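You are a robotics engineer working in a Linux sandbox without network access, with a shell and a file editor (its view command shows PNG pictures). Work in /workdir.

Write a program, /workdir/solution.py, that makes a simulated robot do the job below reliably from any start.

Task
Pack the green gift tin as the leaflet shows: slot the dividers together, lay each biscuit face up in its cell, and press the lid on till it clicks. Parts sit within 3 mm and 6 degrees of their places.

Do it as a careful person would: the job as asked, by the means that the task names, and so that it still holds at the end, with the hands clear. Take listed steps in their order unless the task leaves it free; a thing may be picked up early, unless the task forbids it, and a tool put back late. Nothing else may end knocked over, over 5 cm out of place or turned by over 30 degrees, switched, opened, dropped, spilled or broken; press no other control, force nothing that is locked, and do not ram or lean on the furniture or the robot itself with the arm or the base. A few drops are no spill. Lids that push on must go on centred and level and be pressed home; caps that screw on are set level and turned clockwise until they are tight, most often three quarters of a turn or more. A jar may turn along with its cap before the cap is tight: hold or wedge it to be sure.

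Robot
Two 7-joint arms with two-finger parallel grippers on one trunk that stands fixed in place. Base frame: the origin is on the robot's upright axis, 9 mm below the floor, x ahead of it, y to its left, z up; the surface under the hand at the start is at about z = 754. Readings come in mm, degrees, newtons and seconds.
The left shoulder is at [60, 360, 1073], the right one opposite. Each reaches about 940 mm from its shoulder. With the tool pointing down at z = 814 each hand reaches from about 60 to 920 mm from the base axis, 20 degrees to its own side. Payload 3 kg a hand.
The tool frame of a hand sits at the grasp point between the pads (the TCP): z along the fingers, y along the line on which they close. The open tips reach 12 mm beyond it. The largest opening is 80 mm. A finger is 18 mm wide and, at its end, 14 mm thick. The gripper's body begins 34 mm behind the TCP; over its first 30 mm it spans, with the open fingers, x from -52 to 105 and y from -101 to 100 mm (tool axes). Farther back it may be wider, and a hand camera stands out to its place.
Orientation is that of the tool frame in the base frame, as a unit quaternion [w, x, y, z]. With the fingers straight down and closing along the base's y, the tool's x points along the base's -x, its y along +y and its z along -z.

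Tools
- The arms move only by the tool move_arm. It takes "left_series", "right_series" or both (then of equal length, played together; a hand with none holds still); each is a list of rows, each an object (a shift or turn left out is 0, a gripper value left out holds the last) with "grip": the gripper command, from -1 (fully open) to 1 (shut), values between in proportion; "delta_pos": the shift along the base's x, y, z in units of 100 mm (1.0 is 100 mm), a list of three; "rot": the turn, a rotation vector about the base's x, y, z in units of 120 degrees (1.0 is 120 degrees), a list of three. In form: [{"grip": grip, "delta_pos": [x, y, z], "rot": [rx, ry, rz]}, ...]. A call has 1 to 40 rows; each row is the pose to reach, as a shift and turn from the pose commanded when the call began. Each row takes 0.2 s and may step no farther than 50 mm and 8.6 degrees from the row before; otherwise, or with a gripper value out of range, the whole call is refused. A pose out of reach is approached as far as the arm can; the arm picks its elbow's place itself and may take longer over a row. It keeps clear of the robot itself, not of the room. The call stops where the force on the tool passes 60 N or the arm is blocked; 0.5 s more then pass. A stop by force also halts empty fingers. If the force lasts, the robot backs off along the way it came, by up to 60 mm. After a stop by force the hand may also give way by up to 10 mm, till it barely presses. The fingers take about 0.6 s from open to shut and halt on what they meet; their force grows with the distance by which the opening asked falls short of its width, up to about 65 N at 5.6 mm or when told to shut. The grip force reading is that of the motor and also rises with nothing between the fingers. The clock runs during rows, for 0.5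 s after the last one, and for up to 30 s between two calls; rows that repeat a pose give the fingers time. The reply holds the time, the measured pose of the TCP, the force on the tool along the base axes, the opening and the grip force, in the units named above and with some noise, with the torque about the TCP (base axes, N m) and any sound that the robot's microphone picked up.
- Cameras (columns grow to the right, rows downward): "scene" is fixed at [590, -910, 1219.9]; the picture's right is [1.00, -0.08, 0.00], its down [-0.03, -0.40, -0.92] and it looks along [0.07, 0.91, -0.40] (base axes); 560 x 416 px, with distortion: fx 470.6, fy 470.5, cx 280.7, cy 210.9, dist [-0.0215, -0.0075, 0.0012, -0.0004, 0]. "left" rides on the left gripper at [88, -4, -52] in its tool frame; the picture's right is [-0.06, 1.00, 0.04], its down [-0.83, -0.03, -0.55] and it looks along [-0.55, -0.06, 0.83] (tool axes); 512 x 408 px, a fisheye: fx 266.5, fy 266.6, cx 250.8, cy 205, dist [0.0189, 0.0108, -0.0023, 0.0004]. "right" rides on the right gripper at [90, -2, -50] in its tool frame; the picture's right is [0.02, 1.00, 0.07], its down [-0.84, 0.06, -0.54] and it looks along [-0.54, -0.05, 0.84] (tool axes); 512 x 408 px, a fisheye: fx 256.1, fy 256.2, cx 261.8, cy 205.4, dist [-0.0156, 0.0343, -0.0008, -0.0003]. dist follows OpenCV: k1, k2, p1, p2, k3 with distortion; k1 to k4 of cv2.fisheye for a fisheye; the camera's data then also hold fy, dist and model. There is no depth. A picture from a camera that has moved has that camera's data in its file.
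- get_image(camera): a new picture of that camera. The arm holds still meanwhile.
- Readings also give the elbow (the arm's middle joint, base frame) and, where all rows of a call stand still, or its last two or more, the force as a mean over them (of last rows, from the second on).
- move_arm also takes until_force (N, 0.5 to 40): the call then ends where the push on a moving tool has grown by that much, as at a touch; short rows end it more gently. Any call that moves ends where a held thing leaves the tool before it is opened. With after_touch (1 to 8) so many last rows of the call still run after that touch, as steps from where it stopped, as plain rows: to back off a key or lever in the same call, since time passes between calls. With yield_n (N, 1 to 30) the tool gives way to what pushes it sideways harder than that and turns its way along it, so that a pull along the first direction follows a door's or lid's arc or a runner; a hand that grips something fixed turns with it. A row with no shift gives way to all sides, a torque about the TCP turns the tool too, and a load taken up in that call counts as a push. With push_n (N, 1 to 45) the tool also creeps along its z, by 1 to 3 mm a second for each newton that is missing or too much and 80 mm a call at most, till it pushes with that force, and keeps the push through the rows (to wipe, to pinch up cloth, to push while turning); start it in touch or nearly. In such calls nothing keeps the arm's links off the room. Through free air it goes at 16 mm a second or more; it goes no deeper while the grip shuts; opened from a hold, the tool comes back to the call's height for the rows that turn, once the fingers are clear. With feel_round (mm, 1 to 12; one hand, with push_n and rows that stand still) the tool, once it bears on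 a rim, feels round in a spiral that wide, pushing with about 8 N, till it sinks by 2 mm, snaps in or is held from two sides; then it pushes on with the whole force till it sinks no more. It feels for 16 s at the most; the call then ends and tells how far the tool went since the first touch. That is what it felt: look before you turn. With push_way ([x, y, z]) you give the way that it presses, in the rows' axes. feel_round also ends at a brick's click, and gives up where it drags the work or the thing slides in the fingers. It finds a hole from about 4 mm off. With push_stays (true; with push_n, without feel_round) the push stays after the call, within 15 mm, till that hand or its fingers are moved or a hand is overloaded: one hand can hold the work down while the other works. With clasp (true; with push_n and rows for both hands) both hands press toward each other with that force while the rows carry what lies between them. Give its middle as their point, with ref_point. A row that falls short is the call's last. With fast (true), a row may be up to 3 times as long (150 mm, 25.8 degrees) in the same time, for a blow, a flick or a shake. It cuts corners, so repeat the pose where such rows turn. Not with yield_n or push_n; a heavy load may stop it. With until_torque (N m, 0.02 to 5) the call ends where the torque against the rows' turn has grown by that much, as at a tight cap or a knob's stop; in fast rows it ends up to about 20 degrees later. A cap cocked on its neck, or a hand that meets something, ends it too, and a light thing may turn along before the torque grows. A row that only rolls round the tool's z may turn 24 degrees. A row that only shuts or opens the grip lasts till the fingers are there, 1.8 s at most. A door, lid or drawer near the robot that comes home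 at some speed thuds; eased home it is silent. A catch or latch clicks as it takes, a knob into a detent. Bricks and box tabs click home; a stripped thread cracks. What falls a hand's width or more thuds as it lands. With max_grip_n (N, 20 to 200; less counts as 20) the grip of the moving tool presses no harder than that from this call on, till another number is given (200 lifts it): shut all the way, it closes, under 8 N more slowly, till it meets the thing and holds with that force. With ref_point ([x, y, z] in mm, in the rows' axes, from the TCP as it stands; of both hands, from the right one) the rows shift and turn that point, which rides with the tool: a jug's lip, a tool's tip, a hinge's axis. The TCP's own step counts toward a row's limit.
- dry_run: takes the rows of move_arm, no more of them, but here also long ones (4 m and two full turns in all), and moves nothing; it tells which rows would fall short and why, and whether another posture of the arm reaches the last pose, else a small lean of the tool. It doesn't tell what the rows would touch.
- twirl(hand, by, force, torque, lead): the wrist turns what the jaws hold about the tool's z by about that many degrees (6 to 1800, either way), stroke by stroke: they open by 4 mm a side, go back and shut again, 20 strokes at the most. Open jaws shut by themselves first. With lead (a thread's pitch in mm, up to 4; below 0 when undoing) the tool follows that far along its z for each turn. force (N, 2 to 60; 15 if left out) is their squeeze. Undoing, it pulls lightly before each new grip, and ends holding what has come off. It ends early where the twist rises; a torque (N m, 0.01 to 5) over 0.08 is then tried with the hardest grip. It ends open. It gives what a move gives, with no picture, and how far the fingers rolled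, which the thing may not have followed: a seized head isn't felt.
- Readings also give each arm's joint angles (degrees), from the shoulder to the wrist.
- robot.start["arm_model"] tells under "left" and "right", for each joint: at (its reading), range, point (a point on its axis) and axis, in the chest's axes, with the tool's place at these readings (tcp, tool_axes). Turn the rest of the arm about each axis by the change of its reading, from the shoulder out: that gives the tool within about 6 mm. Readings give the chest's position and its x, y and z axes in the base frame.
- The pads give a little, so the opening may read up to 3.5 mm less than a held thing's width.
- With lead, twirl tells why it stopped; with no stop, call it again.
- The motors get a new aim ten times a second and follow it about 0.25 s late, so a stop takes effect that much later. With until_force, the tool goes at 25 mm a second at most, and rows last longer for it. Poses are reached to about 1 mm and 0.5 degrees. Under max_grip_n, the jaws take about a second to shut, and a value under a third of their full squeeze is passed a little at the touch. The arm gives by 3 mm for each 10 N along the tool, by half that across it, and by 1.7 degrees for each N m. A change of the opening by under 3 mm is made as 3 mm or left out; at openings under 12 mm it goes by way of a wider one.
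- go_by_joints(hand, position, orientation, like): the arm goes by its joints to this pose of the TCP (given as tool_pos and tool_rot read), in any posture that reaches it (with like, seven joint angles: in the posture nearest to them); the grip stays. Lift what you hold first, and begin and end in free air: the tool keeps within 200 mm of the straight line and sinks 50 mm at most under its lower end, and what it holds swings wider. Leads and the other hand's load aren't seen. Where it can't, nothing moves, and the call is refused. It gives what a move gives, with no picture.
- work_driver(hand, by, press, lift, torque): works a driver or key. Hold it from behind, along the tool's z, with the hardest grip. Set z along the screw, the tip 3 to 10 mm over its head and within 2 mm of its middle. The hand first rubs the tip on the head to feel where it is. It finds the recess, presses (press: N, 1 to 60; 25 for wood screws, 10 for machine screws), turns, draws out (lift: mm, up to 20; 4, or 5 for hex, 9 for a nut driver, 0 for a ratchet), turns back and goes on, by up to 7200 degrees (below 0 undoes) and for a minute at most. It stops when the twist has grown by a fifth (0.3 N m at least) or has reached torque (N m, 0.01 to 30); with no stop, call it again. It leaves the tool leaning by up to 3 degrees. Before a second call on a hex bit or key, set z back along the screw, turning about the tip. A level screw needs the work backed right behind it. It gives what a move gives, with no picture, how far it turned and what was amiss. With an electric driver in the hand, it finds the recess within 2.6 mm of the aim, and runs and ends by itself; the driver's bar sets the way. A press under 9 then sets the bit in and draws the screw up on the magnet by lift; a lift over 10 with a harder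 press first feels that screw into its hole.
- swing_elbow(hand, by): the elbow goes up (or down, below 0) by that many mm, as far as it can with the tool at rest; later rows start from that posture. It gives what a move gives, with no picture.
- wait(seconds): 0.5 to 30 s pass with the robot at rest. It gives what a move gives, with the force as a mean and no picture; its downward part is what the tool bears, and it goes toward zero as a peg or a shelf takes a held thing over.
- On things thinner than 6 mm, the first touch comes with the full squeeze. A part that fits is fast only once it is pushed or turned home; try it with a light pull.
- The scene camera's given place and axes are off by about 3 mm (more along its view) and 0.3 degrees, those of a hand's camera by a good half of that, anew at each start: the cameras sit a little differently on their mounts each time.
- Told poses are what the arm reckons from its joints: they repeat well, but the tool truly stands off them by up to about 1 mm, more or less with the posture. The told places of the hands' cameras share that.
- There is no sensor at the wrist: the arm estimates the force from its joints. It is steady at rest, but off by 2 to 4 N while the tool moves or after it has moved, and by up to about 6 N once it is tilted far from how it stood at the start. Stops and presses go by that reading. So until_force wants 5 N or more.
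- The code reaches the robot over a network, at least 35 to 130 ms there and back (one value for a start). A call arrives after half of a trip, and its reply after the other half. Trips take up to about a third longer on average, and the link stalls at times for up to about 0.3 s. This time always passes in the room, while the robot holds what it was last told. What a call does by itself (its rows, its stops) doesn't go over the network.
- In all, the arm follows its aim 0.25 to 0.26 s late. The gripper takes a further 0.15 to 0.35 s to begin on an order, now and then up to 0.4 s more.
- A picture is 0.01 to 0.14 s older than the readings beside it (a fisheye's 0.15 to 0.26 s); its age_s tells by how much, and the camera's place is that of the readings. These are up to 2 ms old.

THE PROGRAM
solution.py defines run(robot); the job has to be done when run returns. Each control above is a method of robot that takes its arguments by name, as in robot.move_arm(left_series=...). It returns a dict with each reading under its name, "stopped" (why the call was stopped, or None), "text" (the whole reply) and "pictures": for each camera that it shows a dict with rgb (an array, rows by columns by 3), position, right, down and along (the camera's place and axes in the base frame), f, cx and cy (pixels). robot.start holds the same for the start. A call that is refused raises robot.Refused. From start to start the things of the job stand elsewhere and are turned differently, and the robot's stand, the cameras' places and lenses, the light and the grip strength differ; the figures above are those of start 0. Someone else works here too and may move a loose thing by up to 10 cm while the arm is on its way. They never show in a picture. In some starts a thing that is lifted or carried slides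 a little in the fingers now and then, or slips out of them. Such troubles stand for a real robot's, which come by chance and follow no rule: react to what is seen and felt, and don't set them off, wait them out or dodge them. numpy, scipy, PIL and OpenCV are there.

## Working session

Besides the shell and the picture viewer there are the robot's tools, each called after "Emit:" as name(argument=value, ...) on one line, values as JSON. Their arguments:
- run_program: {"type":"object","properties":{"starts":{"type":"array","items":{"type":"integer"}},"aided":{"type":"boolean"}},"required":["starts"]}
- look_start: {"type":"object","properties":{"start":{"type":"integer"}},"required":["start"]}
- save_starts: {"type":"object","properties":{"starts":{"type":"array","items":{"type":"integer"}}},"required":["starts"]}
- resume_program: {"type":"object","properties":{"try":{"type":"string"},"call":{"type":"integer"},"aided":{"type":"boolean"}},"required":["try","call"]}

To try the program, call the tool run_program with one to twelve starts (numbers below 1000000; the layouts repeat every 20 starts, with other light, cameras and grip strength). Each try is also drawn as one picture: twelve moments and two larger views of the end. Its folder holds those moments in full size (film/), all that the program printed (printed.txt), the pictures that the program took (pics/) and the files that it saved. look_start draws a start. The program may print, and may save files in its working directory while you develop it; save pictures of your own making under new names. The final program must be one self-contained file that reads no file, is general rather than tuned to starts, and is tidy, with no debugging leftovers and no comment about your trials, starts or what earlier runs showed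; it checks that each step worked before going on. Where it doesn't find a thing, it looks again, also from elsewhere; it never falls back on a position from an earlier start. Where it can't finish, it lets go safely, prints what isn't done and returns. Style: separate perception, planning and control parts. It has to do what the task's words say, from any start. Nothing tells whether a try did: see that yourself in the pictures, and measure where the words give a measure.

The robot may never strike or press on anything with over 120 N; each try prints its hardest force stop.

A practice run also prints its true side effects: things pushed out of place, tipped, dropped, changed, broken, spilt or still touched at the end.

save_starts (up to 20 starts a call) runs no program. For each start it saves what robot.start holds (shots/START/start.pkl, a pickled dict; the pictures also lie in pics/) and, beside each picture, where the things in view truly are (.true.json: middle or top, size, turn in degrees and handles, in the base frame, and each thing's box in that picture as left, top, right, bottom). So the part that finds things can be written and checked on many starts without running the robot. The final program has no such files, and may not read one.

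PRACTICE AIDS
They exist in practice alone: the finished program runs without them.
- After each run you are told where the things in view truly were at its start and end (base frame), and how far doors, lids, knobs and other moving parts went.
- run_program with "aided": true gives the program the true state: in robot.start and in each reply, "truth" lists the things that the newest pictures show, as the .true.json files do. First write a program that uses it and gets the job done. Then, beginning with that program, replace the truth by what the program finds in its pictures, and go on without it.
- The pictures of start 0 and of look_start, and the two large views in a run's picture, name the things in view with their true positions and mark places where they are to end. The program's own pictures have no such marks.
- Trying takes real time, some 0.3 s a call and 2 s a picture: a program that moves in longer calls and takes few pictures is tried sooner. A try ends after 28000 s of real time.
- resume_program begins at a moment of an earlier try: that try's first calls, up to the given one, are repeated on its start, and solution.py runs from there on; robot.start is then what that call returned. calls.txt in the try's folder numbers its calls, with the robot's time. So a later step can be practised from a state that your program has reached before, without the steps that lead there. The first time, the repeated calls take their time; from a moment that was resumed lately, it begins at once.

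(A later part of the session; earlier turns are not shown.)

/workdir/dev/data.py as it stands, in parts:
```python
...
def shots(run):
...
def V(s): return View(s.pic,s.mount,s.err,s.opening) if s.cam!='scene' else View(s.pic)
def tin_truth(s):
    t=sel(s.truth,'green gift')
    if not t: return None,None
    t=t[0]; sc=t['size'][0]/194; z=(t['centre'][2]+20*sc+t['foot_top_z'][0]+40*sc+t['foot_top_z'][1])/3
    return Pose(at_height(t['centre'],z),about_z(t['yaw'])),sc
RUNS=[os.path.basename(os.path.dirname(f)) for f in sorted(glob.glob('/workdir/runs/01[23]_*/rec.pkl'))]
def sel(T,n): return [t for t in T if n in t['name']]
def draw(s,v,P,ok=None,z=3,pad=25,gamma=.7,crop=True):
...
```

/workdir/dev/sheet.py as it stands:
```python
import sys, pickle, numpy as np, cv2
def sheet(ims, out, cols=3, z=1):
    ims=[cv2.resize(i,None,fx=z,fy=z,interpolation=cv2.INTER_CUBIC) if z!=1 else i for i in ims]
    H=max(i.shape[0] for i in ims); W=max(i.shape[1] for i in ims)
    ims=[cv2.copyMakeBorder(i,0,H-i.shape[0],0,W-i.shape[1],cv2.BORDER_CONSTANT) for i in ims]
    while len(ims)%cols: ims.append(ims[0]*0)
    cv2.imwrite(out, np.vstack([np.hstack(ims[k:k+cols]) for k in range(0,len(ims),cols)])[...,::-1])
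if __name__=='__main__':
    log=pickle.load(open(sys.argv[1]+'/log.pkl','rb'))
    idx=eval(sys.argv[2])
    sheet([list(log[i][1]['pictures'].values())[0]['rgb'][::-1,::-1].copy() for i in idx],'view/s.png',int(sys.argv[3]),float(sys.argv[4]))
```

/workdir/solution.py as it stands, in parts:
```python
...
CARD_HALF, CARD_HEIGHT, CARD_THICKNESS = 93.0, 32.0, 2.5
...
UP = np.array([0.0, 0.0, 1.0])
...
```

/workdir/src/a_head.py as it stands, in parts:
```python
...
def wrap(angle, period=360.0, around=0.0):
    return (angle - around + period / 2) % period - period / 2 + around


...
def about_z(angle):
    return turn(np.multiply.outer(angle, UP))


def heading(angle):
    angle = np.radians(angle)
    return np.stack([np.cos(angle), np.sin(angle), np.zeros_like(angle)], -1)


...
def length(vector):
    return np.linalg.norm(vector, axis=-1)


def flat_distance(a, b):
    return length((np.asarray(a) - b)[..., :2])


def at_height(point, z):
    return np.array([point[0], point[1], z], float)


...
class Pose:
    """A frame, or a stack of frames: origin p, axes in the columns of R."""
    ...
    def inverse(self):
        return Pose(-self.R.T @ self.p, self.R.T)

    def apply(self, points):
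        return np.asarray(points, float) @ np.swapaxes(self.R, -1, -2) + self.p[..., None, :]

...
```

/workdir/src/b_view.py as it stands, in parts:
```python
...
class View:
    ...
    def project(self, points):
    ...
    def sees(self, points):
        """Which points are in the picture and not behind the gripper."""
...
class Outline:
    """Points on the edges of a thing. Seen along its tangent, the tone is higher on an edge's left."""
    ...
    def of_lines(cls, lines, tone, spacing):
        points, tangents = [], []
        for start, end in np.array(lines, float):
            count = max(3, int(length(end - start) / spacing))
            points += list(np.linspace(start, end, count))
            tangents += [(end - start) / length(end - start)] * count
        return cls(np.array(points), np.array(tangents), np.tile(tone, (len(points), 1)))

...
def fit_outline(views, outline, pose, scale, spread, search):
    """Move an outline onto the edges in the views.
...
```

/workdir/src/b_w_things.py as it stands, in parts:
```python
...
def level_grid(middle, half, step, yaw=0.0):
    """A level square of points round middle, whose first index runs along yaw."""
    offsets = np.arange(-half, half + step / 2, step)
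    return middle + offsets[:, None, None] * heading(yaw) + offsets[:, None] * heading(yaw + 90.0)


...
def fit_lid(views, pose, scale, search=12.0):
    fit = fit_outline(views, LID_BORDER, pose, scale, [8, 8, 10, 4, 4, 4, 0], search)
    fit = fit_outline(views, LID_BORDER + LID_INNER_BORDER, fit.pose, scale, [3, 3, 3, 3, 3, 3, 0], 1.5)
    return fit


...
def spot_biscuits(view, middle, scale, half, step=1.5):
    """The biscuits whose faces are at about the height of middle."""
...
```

```bash
cd /workdir && cat dev/aided.py dev/rec.py dev/data.py dev/t_spot.py
```

```text
TAG=''
def run(robot):
    L,R=Arm(robot,'left'),Arm(robot,'right')
    def snap(A,tag):
        global TAG
        TAG=tag
        return robot.get_image(camera=A.side)['truth']
    sel=lambda T,n:[t for t in T if n in t['name']]
    C=lambda t:np.array(t['centre'],float)
    def nearest(T,n,p):
        c=sel(T,n); return min(c,key=lambda t:length(C(t)-p)) if c else None
    def look(A,target,yaw,tilt,dist,ang):
        h=hand_pose([0,0,0],yaw,tilt); ray=h.R@[-np.sin(np.radians(ang)),0,np.cos(np.radians(ang))]
        return A.reach.drawn_in(Pose(target-ray*dist-h.R@[88,0,-52],h.R),15)
    def travel(A,g,z,**kw):
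        zz=max(z,min(A.pose.p[2],g.p[2]))
        A.move(A.pose.raised(max(0,zz-A.pose.p[2])),g.raised(max(0,zz-g.p[2])),g,**kw)
        if length(A.pose.p-g.p)>3: note('SHORT',A.side,A.pose.p-g.p,A.angles,A.stopped)
    def park(A): travel(A,hand_pose([430,450 if A is L else -450,1020],0),z0+130,opening=80)
    L.move(hand_pose([660,260,1070],0,-18),opening=80); R.move(hand_pose([660,-240,1070],0,-18),opening=80)
    TL=snap(L,'survey'); TR=snap(R,'survey')
    t=sel(TL+TR,'green gift')[0]; s=t['size'][0]/194; z0=t['foot_top_z'][0]; tin=C(t); tin[2]=z0+40*s
    park(L)
    for A in (R,L):
        b=bearing(tin-A.reach.shoulder)
        for dy,d in ((0,260),(65,170),(-65,170)):
            travel(A,look(A,tin,b+dy,0,d,25),z0+130); snap(A,'tin')
        if A is R: park(R)
    far=flat_distance(tin,L.reach.shoulder)
    if far>755:
        y=wrap(t['yaw'],90); g=hand_pose(tin-heading(y)*95*s-10*UP,y-90); sh=heading(bearing(L.reach.shoulder-tin)*.5+90)*(far-750)*1.05
        A=L
        if L.reach.slack(g)<15: A=R; park(L); g=hand_pose(tin-heading(y)*95*s-10*UP,y+90)
        travel(A,g.raised(25),z0+100,opening=24); snap(A,'wall'); A.move(g,step=10); A.set_opening(0,max_grip_n=30); note('wall',A.opening)
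        A.move(g.moved(sh),step=10); A.set_opening(24); A.move(A.pose.raised(80),opening=None)
        if A is R: park(R)
        tin=tin+sh; travel(L,look(L,tin,0,0,220,25),z0+130,opening=80); t=sel(snap(L,'tin2'),'green gift')[0]; note('tin moved',sh,C(t)-tin,t['yaw']); tin[:2]=C(t)[:2]
    psi=wrap(t['yaw'],90,-25)
    def upd(T):
        nonlocal psi
        t=sel(T,'green gift')
        if t: tin[:2]=C(t[0])[:2]; psi=wrap(t[0]['yaw'],90,psi)
    def inhand(A,t):
        return np.round(A.pose.R.T@(C(t)-A.pose.p),1), round(float(wrap(t['yaw']-A.pose.yaw))), t['tilt']
    for i,c in enumerate(sorted(sel(TL,'card div'),key=lambda c:c['tilt'])):
        p=C(c); p[2]=c['foot_top_z'][1]
        travel(L,look(L,p,wrap(c['yaw']-90,180),0,160,25),z0+110,opening=80); c=nearest(snap(L,'card_side'),'card div',p); p=C(c); p[2]=c['foot_top_z'][1]
        sft=max(0,93*s-90); g=hand_pose(p-15*UP-sft*heading(wrap(c['yaw'],180,-90)),wrap(c['yaw'],180,-90))
        travel(L,g.raised(30),z0+110,opening=18); c2=nearest(snap(L,'card_hover'),'card div',p)
        if length(C(c2)-C(c))>3: note('CARD MOVED',C(c2)-C(c)); return
        L.move(g,step=10); L.settle(g); L.set_opening(0,max_grip_n=200); note('card grip',L.opening,inhand(L,nearest(snap(L,'card_grip'),'card div',p)))
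        L.move(g.raised(20),step=8)
        def seat():
            y=psi if i<2 else psi-90
            return hand_pose(at_height(tin-sft*heading(y)+heading(y+90)*32*s*(1 if i%2 else -1),z0+(TIN_FLOOR+32)*s-15),y)
        travel(L,seat().raised(50*s),z0+110); note('carried',L.opening,L.stopped,L.sounds)
        if L.opening<0.6: note('LOST',snap(L,'lost')); return
        T=snap(L,'card_over'); upd(T); note('card over',inhand(L,nearest(T,'card div',L.pose.p)))
        L.move(seat().raised(44*s)); L.settle(seat().raised(44*s)); note('settled',L.pose.p-seat().raised(44*s).p)
        pr=[]
        def done(f):
            pr.append('%.1f:%.0f'%(L.pose.p[2]-seat().p[2],f)); return L.pose.p[2]-seat().p[2]>33*s and f>8 or L.pose.p[2]-seat().p[2]<1 and f>14
        low=L.press(seat(),done,22,3.5); note('pressed',low.p-seat().p,' '.join(pr),L.sounds)
        L.set_opening(14); L.move(L.pose.raised(70)); T=snap(L,'card_done'); old=tin.copy(); upd(T); c=nearest(T,'card div',seat().p); note('card done',C(c)-seat().p,c['tilt'],'tin',tin-old)
        if low.p[2]-seat().p[2]>7: note('FAILED'); return
    park(L); park(R); last=R
    B=sel(TR,'biscuit')
    yaws=np.arange(0,360,6.)
    for kind,cells,per in (('choc',[(1,1),(1,-1),(-1,1),(-1,-1)],6),('apri',[(1,0),(0,1),(0,-1),(-1,0)],72),('rasp',[(0,0)],360)):
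      for cell in cells:
       for attempt in range(3):
        goal=lambda tl:at_height(tin+about_z(psi)@[cell[0]*64*s,cell[1]*64*s,0],z0+40*s+3+9*abs(np.sin(np.radians(tl))))
        best=(np.inf,)
        for b in sel(B,kind):
            p=C(b); p[2]=b['foot_top_z'][1]-11*s
            others=np.array([C(o) for o in B if o is not b]+[[0,0,0]])
            f=np.concatenate([p+heading(yaws+90)[:,None]*k*(23*s+11)+heading(yaws)[:,None]*np.array([-5,5])[:,None] for k in (-1,1)],1)
            free=flat_distance(f[:,:,None],others).min((1,2))>23*s+11
            for A in (L,R):
              for tl in (0,-10,10,-18,18,-25,-30,-35):
                c1=A.reach.cost(hand_pose(p,yaws,tl))+np.where(free,0,np.inf)+abs(tl)/3
                for d in np.arange(0,360,per)+psi-b['yaw']:
                    c=c1+A.reach.cost(hand_pose(goal(tl),yaws+d,tl))+abs(wrap(d))/100; k=np.argmin(c)
                    if c[k]<best[0]: best=(c[k],b,A,tl,yaws[k],d,p)
        if best[0]==np.inf: note('no plan',kind,cell); break
        _,b,A,tl,y,d,p=best
        if A is not last: park(last); last=A
        g=hand_pose(p+UP*7*abs(np.sin(np.radians(tl))),y,tl); travel(A,g.raised(50),z0+110,opening=46*s+9); T=snap(A,'b_hover'); b2=nearest(T,kind,p)
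        if b2 is None or flat_distance(C(b2),p)>2:
            note('BISCUIT MOVED'); park(A); last=R; R.move(hand_pose([660,-240,1070],0,-18)); B=[b for b in sel(snap(R,'survey2'),'biscuit') if flat_distance(C(b),tin)>120]; continue
        A.move(g.raised(12)); A.move(g,step=5,until_force=8) or note('GUARD',A.pose.p-g.p); A.settle(g,.9); A.set_opening(45.7*s-2.4); i0=inhand(A,nearest(snap(A,'b_grip'),kind,p)); w=(A.opening,REC.log[-2][2][A.side+'_grasp_force'])
        travel(A,hand_pose(goal(tl),y+d,tl).raised(40),z0+85); st=A.stopped
        if A.opening<35 or st or REC.log[-1][2][A.side+'_grasp_force']<1.5: note('LOST',A.pose.p,A.sounds,st); A.move(A.pose.raised(80),opening=80); note(nearest(snap(A,'lost'),kind,A.pose.p)); park(A); last=R; R.move(hand_pose([660,-240,1070],0,-18)); B=[b for b in sel(snap(R,'survey2'),'biscuit') if flat_distance(C(b),tin)>120]; continue
        T=snap(A,'b_over'); upd(T); i1=inhand(A,nearest(T,kind,A.pose.p))
        g=hand_pose(goal(tl),y+d,tl); A.move(g.raised(8)); A.move(g,step=5,until_force=8); st=A.stopped; A.settle(g,.6); e=A.pose.p-g.p
        A.set_opening(A.opening+5); A.move(A.pose.raised(70)); T=snap(A,'b_done'); upd(T); b2=nearest(T,kind,goal(0))
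        note(kind,cell,A.side,tl,round(y),'w',w,i0,i1,'e',e,'res',(C(b2)-goal(0))[:2],round(wrap(b2['yaw']-psi,per)),b2['tilt'],st or '',A.sounds); A.sounds=[]
        if tl==0 and cell in ((-1,-1),(-1,0),(0,0)):
            for sgn in (1,-1):
                tr=lambda: nearest(REC.log[-1][2]['truth'],kind,goal(0)); b0=tr()
                g=hand_pose(at_height(C(b0),z0+(TIN_FLOOR+15.3)*s),y+d); A.move(g.raised(40),opening=0); A.set_opening(0); A.move(g.raised(4)); A.settle(g.raised(4)); f0=A.force[2]; pr=[]
                aim=A.pose.p[2]
                for k in range(8):
                    A._send([(-UP*1.2,UP*0)]); aim-=1.2; pr.append('%.1f/%.1f:%.1f'%(aim-g.p[2],A.pose.p[2]-g.p[2],A.force[2]-f0))
                    if A.pose.p[2]-aim>1.3: break
                p0=A.pose.p; A._send([(t*sgn*np.array([4,-3,0]),t*UP*15*sgn) for t in (.25,.5,.75,1)]); p1=A.pose.p; f1=A.force[2]-f0
                A.move(A.pose.raised(90),opening=None); A.set_opening(80); snap(A,'nudged'); b1=tr(); note('nudge',' '.join(pr),p1-p0,round(f1,1),C(b1)-C(b0),b1['yaw']-b0['yaw'])
        B.remove(b); break
    park(R); travel(L,look(L,tin,-20,0,200,15),z0+130,opening=80); snap(L,'full')
    c=sel(TL,'lid')[0]; p=np.array(c['handles'][0])
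    travel(L,look(L,p,0,0,230,25),z0+130,opening=80); c=sel(snap(L,'lid_look'),'lid')[0]; p=np.array(c['handles'][0])-7*UP
    best=(np.inf,)
    goal=lambda: at_height(tin,z0+40*s+10)
    for tl in (0,-10,10,-18,-25,-30):
        for d in np.arange(0,360,90)+psi-c['yaw']:
            cc=L.reach.cost(hand_pose(p,yaws,tl))+L.reach.cost(hand_pose(goal(),yaws+d,tl))+abs(tl)/3; k=np.argmin(cc)
            if cc[k]<best[0]: best=(cc[k],tl,yaws[k],d)
    _,tl,y,d=best; g=hand_pose(p,y,tl); travel(L,g.raised(50),z0+130,opening=50); c2=sel(snap(L,'lid_hover'),'lid')[0]
    if length(C(c2)-C(c))>3: note('LID MOVED',C(c2)-C(c),c2['yaw']-c['yaw']); d-=c2['yaw']-c['yaw']; g=hand_pose(np.array(c2['handles'][0])-7*UP,y,tl); L.move(g.raised(50)); snap(L,'lid_hover')
    robot.get_image(camera='scene'); L.move(g,step=12); L.settle(g); L.set_opening(0,max_grip_n=200); note('lid grip',tl,L.opening,inhand(L,sel(snap(L,'lid_grip'),'lid')[0]))
    travel(L,hand_pose(goal(),y+d,tl).raised(30),z0+125); T=snap(L,'lid_over'); upd(T); c=sel(T,'lid')[0]; note('lid over',L.opening,inhand(L,c))
    if L.opening<5: return
    robot.get_image(camera='scene')
    g=hand_pose(goal()-(C(c)-L.pose.p-TIP*L.pose.R[:,2])*[1,1,0],y+d-wrap(c['yaw']-psi,90),tl); L.move(g.raised(18)); L.settle(g.raised(18)); pr=[]; L.sounds=[]
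    def done(f):
        pr.append('%.1f:%.0f%s'%(L.pose.p[2]-g.p[2],f,''.join(L.sounds))); return bool(L.sounds)
    low=L.press(g,done,45,3.5); note('lid pressed',low.p-g.p,' '.join(pr))
    L.set_opening(50); L.move(L.pose.raised(60)); travel(L,look(L,tin,0,0,230,25),z0+130,opening=80); T=snap(L,'lid_done'); note([(t['centre'],t['yaw'],t['tilt'],t['foot_top_z']) for t in sel(T,'gift tin')[:2]])

# ---- development recorder (not part of the final program)
import pickle as _pickle
_run = run
class _Rec:
    def __init__(s, robot):
        s._r = robot; s.start = robot.start; s.Refused = robot.Refused; s.log = [('start', {}, robot.start, '')]
    def __getattr__(s, n):
        f = getattr(s._r, n)
        def call(**kw):
            import sys
            fr = sys._getframe(1); names = []
            while fr and fr.f_code.co_name != 'run': names.append(fr.f_code.co_name); fr = fr.f_back
            r = f(**kw); s.log.append((n, kw, r, '<'.join(names) + ':' + str(globals().get('TAG', '')))); return r
        return call
def run(robot):
    global REC
    REC = _Rec(robot)
    try: _run(REC)
    finally:
        _pickle.dump(REC.log, open('rec.pkl', 'wb'))
        open('notes.txt', 'w').write('\n'.join(NOTES))
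NOTES = []
def note(*a):
    NOTES.append('[%d] ' % (len(REC.log) - 1) + ' '.join(str(np.round(x, 2)) if isinstance(x, (float, np.ndarray, np.floating)) else str(x) for x in a))
import pickle,glob,sys,os,numpy as np,cv2
sys.path.insert(0,'/workdir/dev')
from sheet import sheet
np.set_printoptions(precision=2,suppress=True,linewidth=200)
for f in sorted(glob.glob('/workdir/src/[a-d]_*.py')): exec(compile(open(f).read(),f,'exec'))
class Shot: pass
def shots(run):
    log=pickle.load(open(f'/workdir/runs/{run}/rec.pkl','rb')); out=[]
    for i,(n,kw,r,tag) in enumerate(log):
        if 'left_tool_pos' in r: last=r
        for cam,p in (r.get('pictures') or {}).items():
            s=Shot(); s.i=i; s.cam=cam; s.pic=p; s.stack=tag; s.tag=tag.split(':')[-1] if i else 'start'; s.truth=r.get('truth'); s.hand=None; s.opening=80; s.run=run
            if cam!='scene':
                w,x,y,z=last[cam+'_tool_rot']; s.hand=Pose(np.array(last[cam+'_tool_pos'],float),Rotation.from_quat([x,y,z,w]).as_matrix()); s.opening=last[cam+'_grip_width']
            out.append(s)
    for cam in ('left','right'):
        ss=[s for s in out if s.cam==cam]; mount=ss[0].hand.inverse()*camera_pose(ss[0].pic)
        E=[find_mount_error(View(s.pic,mount,opening=s.opening)) for s in ss[:5] if s.opening>75]; E=[e for e in E if e is not None]
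        for s in ss: s.mount=mount; s.err=np.median(E,0); s.errs=E
    return out
def V(s): return View(s.pic,s.mount,s.err,s.opening) if s.cam!='scene' else View(s.pic)
def tin_truth(s):
    t=sel(s.truth,'green gift')
    if not t: return None,None
    t=t[0]; sc=t['size'][0]/194; z=(t['centre'][2]+20*sc+t['foot_top_z'][0]+40*sc+t['foot_top_z'][1])/3
    return Pose(at_height(t['centre'],z),about_z(t['yaw'])),sc
RUNS=[os.path.basename(os.path.dirname(f)) for f in sorted(glob.glob('/workdir/runs/01[23]_*/rec.pkl'))]
def sel(T,n): return [t for t in T if n in t['name']]
def draw(s,v,P,ok=None,z=3,pad=25,gamma=.7,crop=True):
    uv=v.project(P); H,W=v.image.shape[:2]
    ins=(uv>0).all(1)&(uv<[W,H]).all(1)
    lo=np.clip(uv[ins].min(0)-pad,0,None).astype(int) if crop and ins.any() else np.array([0,0]); hi=(uv[ins].max(0)+pad).astype(int) if crop and ins.any() else [W,H]
    im=cv2.resize((255*(s.pic['rgb'][lo[1]:hi[1],lo[0]:hi[0]]/255.)**gamma).astype(np.uint8),None,fx=z,fy=z,interpolation=cv2.INTER_CUBIC)
    for k,u in enumerate(uv):
        if ins[k]: cv2.circle(im,tuple(int(round(c)) for c in (u-lo+.5)*z-.5),1,(0,255,255) if ok is None or ok[k] else (255,0,0),-1)
    return im if s.cam=='scene' else im[::-1,::-1].copy()
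exec(open('/workdir/dev/data.py').read())
import time
for run in RUNS:
    S=shots(run); T,sc=[tin_truth(s) for s in S if s.tag=='tin'][0]; z0=T.p[2]-40*sc
    s=[s for s in S if s.tag=='survey'][0]; v=V(s); t=time.time()
    f=spot_tin(v,np.array([660,100,785.]),np.arange(.88,1.13,.04)); t1=time.time()
    o='tin '+('%d %.2f'%(flat_distance(f.pose.p,T.p),f.support) if f else 'NONE')
    C=spot_cards(v,np.array([580,330,z0+37*sc]),sc,330); ct=np.array([t['centre'] for t in sel(s.truth,'card div')])
    o+=' cards '+' '.join('%.2f:%d'%(k,flat_distance(ct,p.p).min()) for k,p in C[2:5])
    s=[s for s in S if s.tag=='survey'][1]; v=V(s); B=spot_biscuits(v,np.array([660,-240,z0+19.3*sc]),sc,330); tb=sel(s.truth,'biscuit'); good=[];bad=[(0,0)]
    for b,f,k in B:
        t=min(tb,key=lambda t:flat_distance(t['centre'],b.pose.p)); d=flat_distance(t['centre'],b.pose.p)
        if d<8:
            good.append((f.support,k,-d,-abs(wrap(b.pose.yaw-t['yaw'],SYMMETRY[b.kind]))*(b.kind[0]!='c')))
            if b.kind not in t['name']: o+=' WRONG '+b.kind+t['name'][:4]
        else: bad.append((f.support,k))
    print(run[-3:],o,'| B',len(good),np.min(good,0),np.max(bad,0))
```

```bash
cd /workdir && cat dev/sheet.py && cat > /tmp/v1.py <<'E'
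exec(open('/workdir/dev/data.py').read())
S=shots('012_start103')
ims=[]
for tag in ('survey','card_side','card_hover','card_grip','card_over','card_done'):
    ss=[s for s in S if s.tag==tag]
    for s in (ss[0],ss[-1]): ims.append(s.pic['rgb'][::-1,::-1].copy())
import inspect
sheet(ims,'/workdir/view/a1.png',4) 
E
python3 /tmp/v1.py
```

```text
import sys, pickle, numpy as np, cv2
def sheet(ims, out, cols=3, z=1):
    ims=[cv2.resize(i,None,fx=z,fy=z,interpolation=cv2.INTER_CUBIC) if z!=1 else i for i in ims]
    H=max(i.shape[0] for i in ims); W=max(i.shape[1] for i in ims)
    ims=[cv2.copyMakeBorder(i,0,H-i.shape[0],0,W-i.shape[1],cv2.BORDER_CONSTANT) for i in ims]
    while len(ims)%cols: ims.append(ims[0]*0)
    cv2.imwrite(out, np.vstack([np.hstack(ims[k:k+cols]) for k in range(0,len(ims),cols)])[...,::-1])
if __name__=='__main__':
    log=pickle.load(open(sys.argv[1]+'/log.pkl','rb'))
    idx=eval(sys.argv[2])
    sheet([list(log[i][1]['pictures'].values())[0]['rgb'][::-1,::-1].copy() for i in idx],'view/s.png',int(sys.argv[3]),float(sys.argv[4]))
```

View /workdir/view/a1.png

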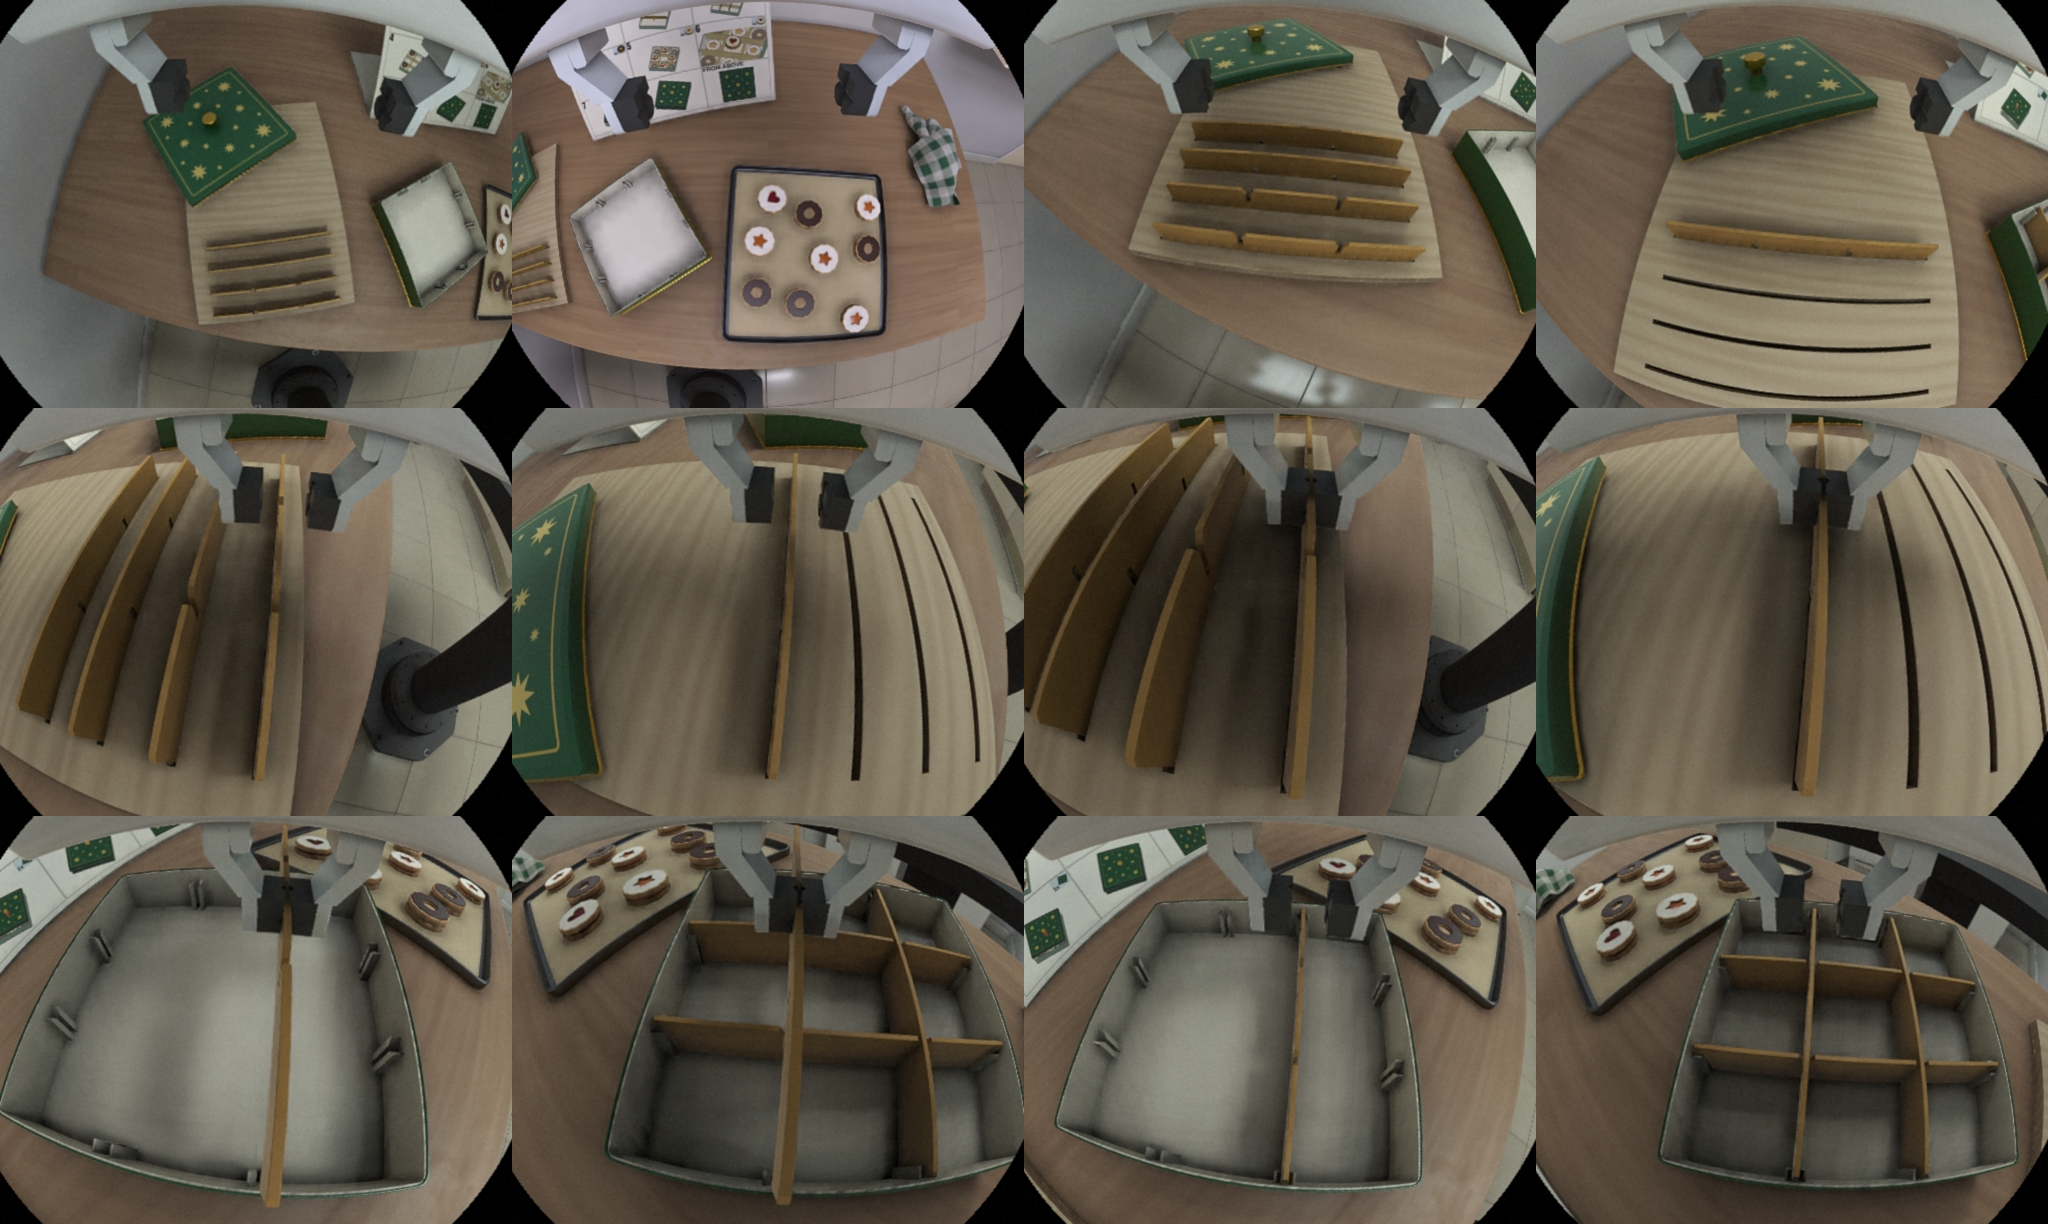

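```bash
cd /workdir && cat > /tmp/v2.py <<'E'
exec(open('/workdir/dev/data.py').read())
S=shots('012_start103')
for s in S[:5]:
    for t in s.truth:
        if 'leaf' in t['name'] or 'stand' in t['name']: print(t)
    
print(set(t['name'] for s in S for t in s.truth))
E
python3 /tmp/v2.py | sort -u
```

```text
{'card divider', 'gift tin lid', 'small baking tray', 'chocolate sandwich biscuit', 'green gift tin', 'gift tin leaflet', 'apricot sandwich biscuit', 'divider board', 'raspberry sandwich biscuit'}
```

```bash
cd /workdir && cat > /tmp/v2.py <<'E'
exec(open('/workdir/dev/data.py').read())
ims=[]
for run in RUNS:
    S=shots(run)
    L=[t for s in S for t in s.truth if 'leaf' in t['name']]
    if run==RUNS[0]: print(L[0])
    t=L[0]
    print(run,t['centre'],t['size'],t['yaw'],t['tilt'])
E
python3 /tmp/v2.py
```

```text
{'name': 'gift tin leaflet', 'centre': [1069.0, -35.0, 883.0], 'size': [409.0, 188.0, 258.0], 'yaw': -78.0, 'tilt': 0, 'foot_top_z': [754.0, 1013.0]}
012_start100 [1069.0, -35.0, 883.0] [409.0, 188.0, 258.0] -78.0 0
012_start101 [992.0, -79.0, 879.0] [439.0, 201.0, 277.0] -96.0 0
012_start102 [948.0, 90.0, 882.0] [439.0, 201.0, 277.0] -94.0 0
012_start103 [986.0, -109.0, 875.0] [391.0, 179.0, 247.0] -84.0 0
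012_start104 [1072.0, 168.0, 871.0] [412.0, 189.0, 260.0] -84.0 0
012_start105 [1022.0, -137.0, 879.0] [439.0, 201.0, 277.0] -92.0 0
012_start107 [901.0, 173.0, 885.0] [428.0, 196.0, 271.0] -84.0 0
012_start108 [926.0, -15.0, 865.0] [390.0, 179.0, 246.0] -98.0 0
012_start109 [975.0, 45.0, 880.0] [397.0, 182.0, 251.0] -99.0 0
012_start110 [1030.0, 89.0, 866.0] [409.0, 188.0, 258.0] -88.0 0
013_start111 [1037.0, 72.0, 881.0] [439.0, 201.0, 277.0] -79.0 0
013_start112 [968.0, 209.0, 873.0] [432.0, 198.0, 273.0] -79.0 0
013_start113 [939.0, -129.0, 864.0] [407.0, 187.0, 257.0] -85.0 0
013_start114 [1008.0, -26.0, 874.0] [412.0, 189.0, 261.0] -98.0 0
013_start115 [937.0, -91.0, 887.0] [428.0, 196.0, 270.0] -91.0 0
013_start116 [937.0, 25.0, 875.0] [436.0, 200.0, 276.0] -94.0 0
013_start117 [968.0, 190.0, 885.0] [421.0, 193.0, 266.0] -92.0 0
013_start119 [968.0, -116.0, 863.0] [392.0, 180.0, 248.0] -83.0 0
```

```bash
cd /workdir && cat > /tmp/v2.py <<'E'
exec(open('/workdir/dev/data.py').read())
ims=[]
for run in RUNS:
    S=shots(run)
    t=[t for s in S for t in s.truth if 'leaf' in t['name']][0]
    w,d,h=t['size']; c=np.array(t['centre']); u=heading(t['yaw']); n=heading(t['yaw']-90.)
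    top=at_height(c,t['foot_top_z'][1]); foot=at_height(c+n*d/2,t['foot_top_z'][0])
    a=np.linspace(0,.52,300)[None,:,None]; b=np.linspace(.3,.85,210)[:,None,None]
    G=top+b*(foot-top)+a*w*u
    def sc(s):
        v=V(s); P=G[50:160:10,60:280:10]; uv=v.project(P)
        return v.sees(P).mean()**6*min(length(uv[0,0]-uv[-1,0])*2,length(uv[0,0]-uv[0,-1]))
    s=max([s for s in S if s.cam!='scene'],key=sc); v=V(s)
    im=v.at(v.project(G))-15; im=np.clip(im/np.percentile(im,90,axis=(0,1))*230,0,255).astype(np.uint8)
    cv2.putText(im,run[-3:],(3,15),0,.5,(255,0,0),1); ims.append(im)
sheet(ims,'/workdir/view/a2.png',6)
E
python3 /tmp/v2.py
```

```text
(no output)
```

View /workdir/view/a2.png

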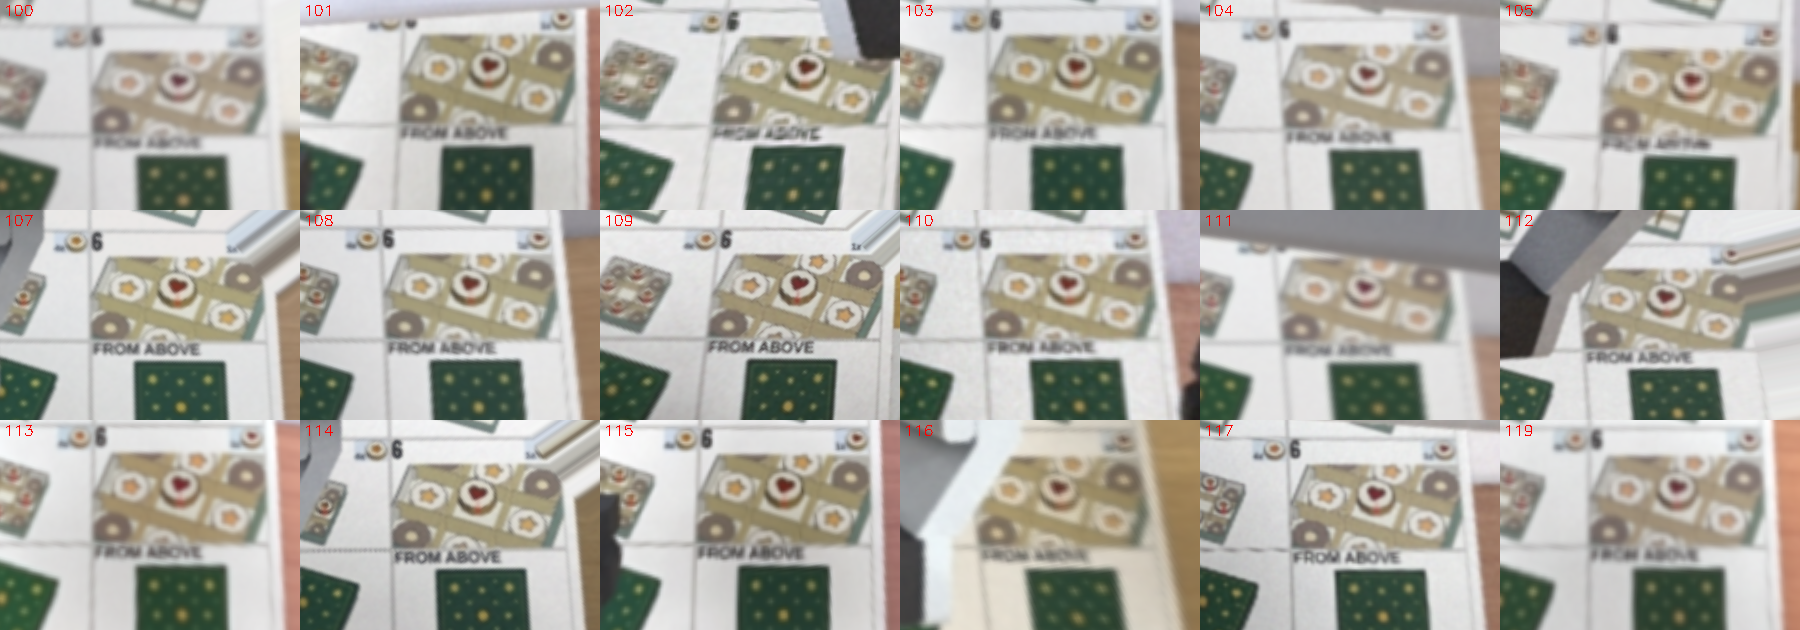

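```bash
cd /workdir && cat > /tmp/v3.py <<'E'
exec(open('/workdir/dev/data.py').read())
ims=[]
for run in RUNS:
    S=shots(run); o=''
    for name,a,b in (('card div','card_grip','card_over'),('biscuit','b_grip','b_over'),('lid','lid_grip','lid_over')):
        H=[s for s in S if s.cam!='scene']
        for s,u in zip(H,H[1:]):
            if s.tag==a and u.tag==b:
                r=[]
                for q in (s,u):
                    t=min(sel(q.truth,name),key=lambda t:length(t['centre']-q.hand.p))
                    r.append([*(t['centre']-q.hand.p)@q.hand.R,wrap(t['yaw']-q.hand.yaw),t['tilt']])
                d=np.diff(r,axis=0)[0]; d[3]=wrap(d[3],180)
                if length(d[:3])>2 or abs(d[3])>2 or abs(d[4])>1: o+=' %s%s'%(name[0],np.round(d).astype(int))
    print(run[-3:],o)
    s=[s for s in S if s.tag=='lid_look']
    if s and len(ims)<5:
        s=s[0]; t=sel(s.truth,'lid')[0]; sc=t['size'][0]/201; v=V(s); P=Pose(np.array(t['handles'][0])-17*UP,about_z(t['yaw']))
        f=fit_lid([v],P,tin_truth([q for q in S if q.tag=='tin'][0])[1])
        g=np.arange(-110,110.1,.8); G=np.stack(np.broadcast_arrays(g[None,:],-g[:,None],0),-1)
        ims.append((v.at(v.project(f.pose.apply(G*f.scale)))-15).clip(0,255).astype(np.uint8))
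sheet(ims,'/workdir/view/a3.png',5)
E
python3 /tmp/v3.py
```

```text
100 
101  c[-1  0  3  0  0]
102  b[0 1 1 2 0]
103 
104 
105 
107 
108  c[1 0 3 0 0]
109 
110  c[0 0 3 0 0]
111  b[0 0 0 0 2]
112  b[ 2 -1 -1  0  1]
113 
114  b[0 0 0 3 0]
115  b[0 0 0 4 1] b[-1  0  0  0  3]
116  c[-1  0  5  0  0] b[ 0  0 -1  0  2] b[ 0  0  0 -3  1] b[ 0  0  1 -7  0]
117  c[0 2 1 0 0] b[ 0  0 -1  1  2]
119  b[0 0 0 0 2]
```

View /workdir/view/a3.png

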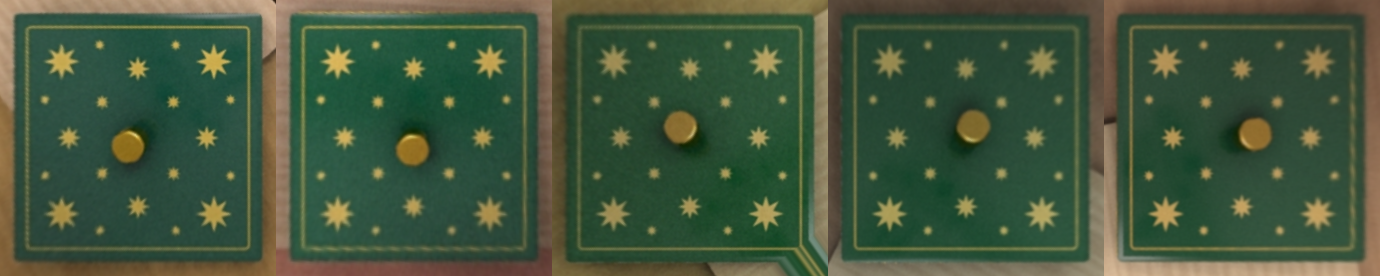

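```bash
cd /workdir && cat > /tmp/v4.py <<'E'
exec(open('/workdir/dev/data.py').read())
CARD_TONE=np.array([1.1,0.2,-1.0])
def card_outline():
    x,y=CARD_HALF,CARD_THICKNESS/2
    half=np.array([[[5-x,-y,0],[x-5,-y,0]],[[x,-y/2,-4.5],[x,y/2,-4.5]]])
    return Outline.of_lines([*half,*(half*[-1,-1,1])],CARD_TONE,4.0)
O=card_outline()
rng=np.random.default_rng(0); res={}; ims=[]
for run in RUNS:
    S=shots(run); T,sc=[tin_truth(s) for s in S if s.tag=='tin'][0]; z0=T.p[2]-40*sc
    for k,s in enumerate(S):
        if s.tag not in ('card_side','card_hover','card_grip','card_over','card_done'): continue
        ref=S[k+1].hand.p if s.tag=='card_side' else s.hand.p-(70*UP if s.tag=='card_done' else 0)
        t=min(sel(s.truth,'card div'),key=lambda t:length(t['centre']-ref))
        P=Pose(np.array(t['centre'])+16*sc*UP,about_z(wrap(t['yaw'],180,s.hand.yaw-(90 if s.tag=='card_side' else 0))))
        v=V(s); Q=P*Pose(rng.uniform(-3,3,3)*[1,1,0],about_z(rng.uniform(-1,1)))
        f=fit_outline([v],O,Q,sc,[4,4,0,0,0,2,0],6.)
        e=P.inverse()*f.pose; ends=O.points[:,2]<0
        res.setdefault(s.tag,[]).append([*e.p[:2],wrap(e.yaw),f.support,f.matched[ends].sum()])
        if (length(e.p)>1.8 or f.matched[ends].sum()<2) and len(ims)<12:
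            print(run,s.i,s.tag,res[s.tag][-1]); ims.append(draw(s,v,f.pose.apply(sc*O.points),f.matched>0,z=1,crop=False))
for k,r in res.items(): print(k,len(r),'mean',np.mean(r,0),'sd',np.std(r,0),'min',np.min(r,0),'max',np.max(r,0))
if ims: sheet(ims,'/workdir/view/a4.png',4)
E
python3 /tmp/v4.py 2>&1 | sed 's/np.float64//g;s/np.int64//g' | cut -c1-220
```

```text
012_start100 39 card_over [(0.018999880810838476), (-1.9881512435857012), (-0.0059616273125584485), (0.48484848484848486), (1)]
012_start102 23 card_hover [(1.6386524910285516), (0.35118771909912994), (-0.14379484919550123), (0.6883116883116883), (0)]
012_start102 26 card_grip [(2.2496821838008145), (-0.23331301227807444), (-0.11254281959631385), (0.9285714285714286), (0)]
012_start102 29 card_over [(-1.0328867292743666), (0.010643596998420435), (-0.33620661596492596), (0.8214285714285714), (0)]
012_start102 53 card_hover [(1.2836442530143586), (0.3445239743385855), (-0.09380243325767879), (0.7848101265822784), (0)]
012_start102 60 card_grip [(0.39857650434379366), (-0.6158932248840756), (-0.4524076383441695), (0.8275862068965517), (0)]
012_start102 63 card_over [(0.12329016701829687), (-0.5146136042760645), (-0.19019833291650912), (0.8571428571428571), (0)]
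012_start102 87 card_hover [(0.48718945865027763), (-0.10681984446330262), (-0.18624313647143254), (0.7283950617283951), (0)]
012_start102 91 card_grip [(-0.005118936843018673), (-0.25390359409630037), (-0.21185570282534627), (0.8928571428571429), (0)]
012_start102 94 card_over [(-2.608427448229861), (-0.1412633771445826), (-0.2950457533177371), (0.9333333333333333), (0)]
012_start102 117 card_hover [(7.107191907230231), (0.18453158942929804), (-0.10473022910281315), (0.8243243243243243), (1)]
012_start102 122 card_grip [(0.9391672651214549), (0.2386658125037684), (-0.24175387188284958), (0.9333333333333333), (0)]
card_side 64 mean [ 0.05 -0.48 -0.09  0.49  3.75] sd [0.94 0.59 0.33 0.02 1.2 ] min [-2.31 -2.93 -0.71  0.47  3.  ] max [1.55 0.48 0.67 0.55 6.  ]
card_hover 64 mean [-0.01  0.09 -0.03  0.89  2.73] sd [1.84 0.5  0.31 0.08 0.78] min [-2.2  -1.43 -0.52  0.69  0.  ] max [7.78 1.33 0.51 1.   3.  ]
card_grip 64 mean [-0.45 -0.03 -0.09  0.94  2.56] sd [0.85 0.44 0.21 0.07 1.04] min [-2.05 -1.16 -0.61  0.66  0.  ] max [2.84 0.8  0.37 1.   3.  ]
card_over 63 mean [-0.76 -0.12 -0.08  0.82  2.3 ] sd [1.01 0.85 0.29 0.17 1.09] min [-4.72 -1.99 -0.61  0.48  0.  ] max [2.73 2.83 0.6  1.   3.  ]
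card_done 62 mean [-0.36 -0.02  0.06  0.96  2.77] sd [1.   0.67 0.24 0.06 0.66] min [-3.16 -1.32 -0.56  0.77  0.  ] max [2.48 1.97 0.71 1.   3.  ]
```

```bash
cd /workdir && cat > /tmp/v5.py <<'E'
exec(open('/workdir/dev/data.py').read())
ims=[]
for run in RUNS:
    S=shots(run); T,sc=[tin_truth(s) for s in S if s.tag=='tin'][0]; z0=T.p[2]-40*sc
    for s in [s for s in S if s.tag in('survey','survey2','full')]:
        v=V(s); B=spot_biscuits(v,at_height(v.camera.p+[100,0,0],z0+19.3*sc),sc,330); tb=sel(s.truth,'biscuit'); good=[]
        for b,f,k in B:
            d=min([flat_distance(t['centre'],b.pose.p) for t in tb]+[99])
            n=72; sup=[f.matched[:n].sum()/max(18,f.seen[:n].sum()),f.matched[n:].sum()/max(15,f.seen[n:].sum())]
            if d<8: good.append([f.support,*sup,k,f.seen.mean()])
            if (d>8 and f.support>.68) or (d<8 and f.support<.8):
                im=v.at(v.project(level_grid(b.pose.p,45,.6)))[::-1,::-1]-15; im=(255*(im.clip(0)/255)**.7).astype(np.uint8).copy(); cv2.putText(im,'%s %.2f %.2f %.2f'%('T' if d<8 else 'F',*sup,k),(2,12),0,.42,(0,255,255),1); ims.append(im)
        if s.tag=='full': print(run,len(good),np.min(good,0))
print(len(ims)); sheet(ims[:60],'/workdir/view/a5.png',12)
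E
python3 /tmp/v5.py 2>&1 | cut -c1-220
```

```text
013_start111 8 [0.81 0.85 0.77 0.49 0.89]
013_start112 7 [0.81 0.76 0.85 0.4  0.85]
013_start114 8 [0.84 0.79 0.88 0.6  0.64]
013_start115 9 [0.14 0.21 0.07 0.5  1.  ]
013_start116 8 [0.8  0.68 0.92 0.55 1.  ]
013_start117 9 [0.76 0.81 0.7  0.52 1.  ]
013_start119 9 [0.88 0.79 0.78 0.51 1.  ]
37
```

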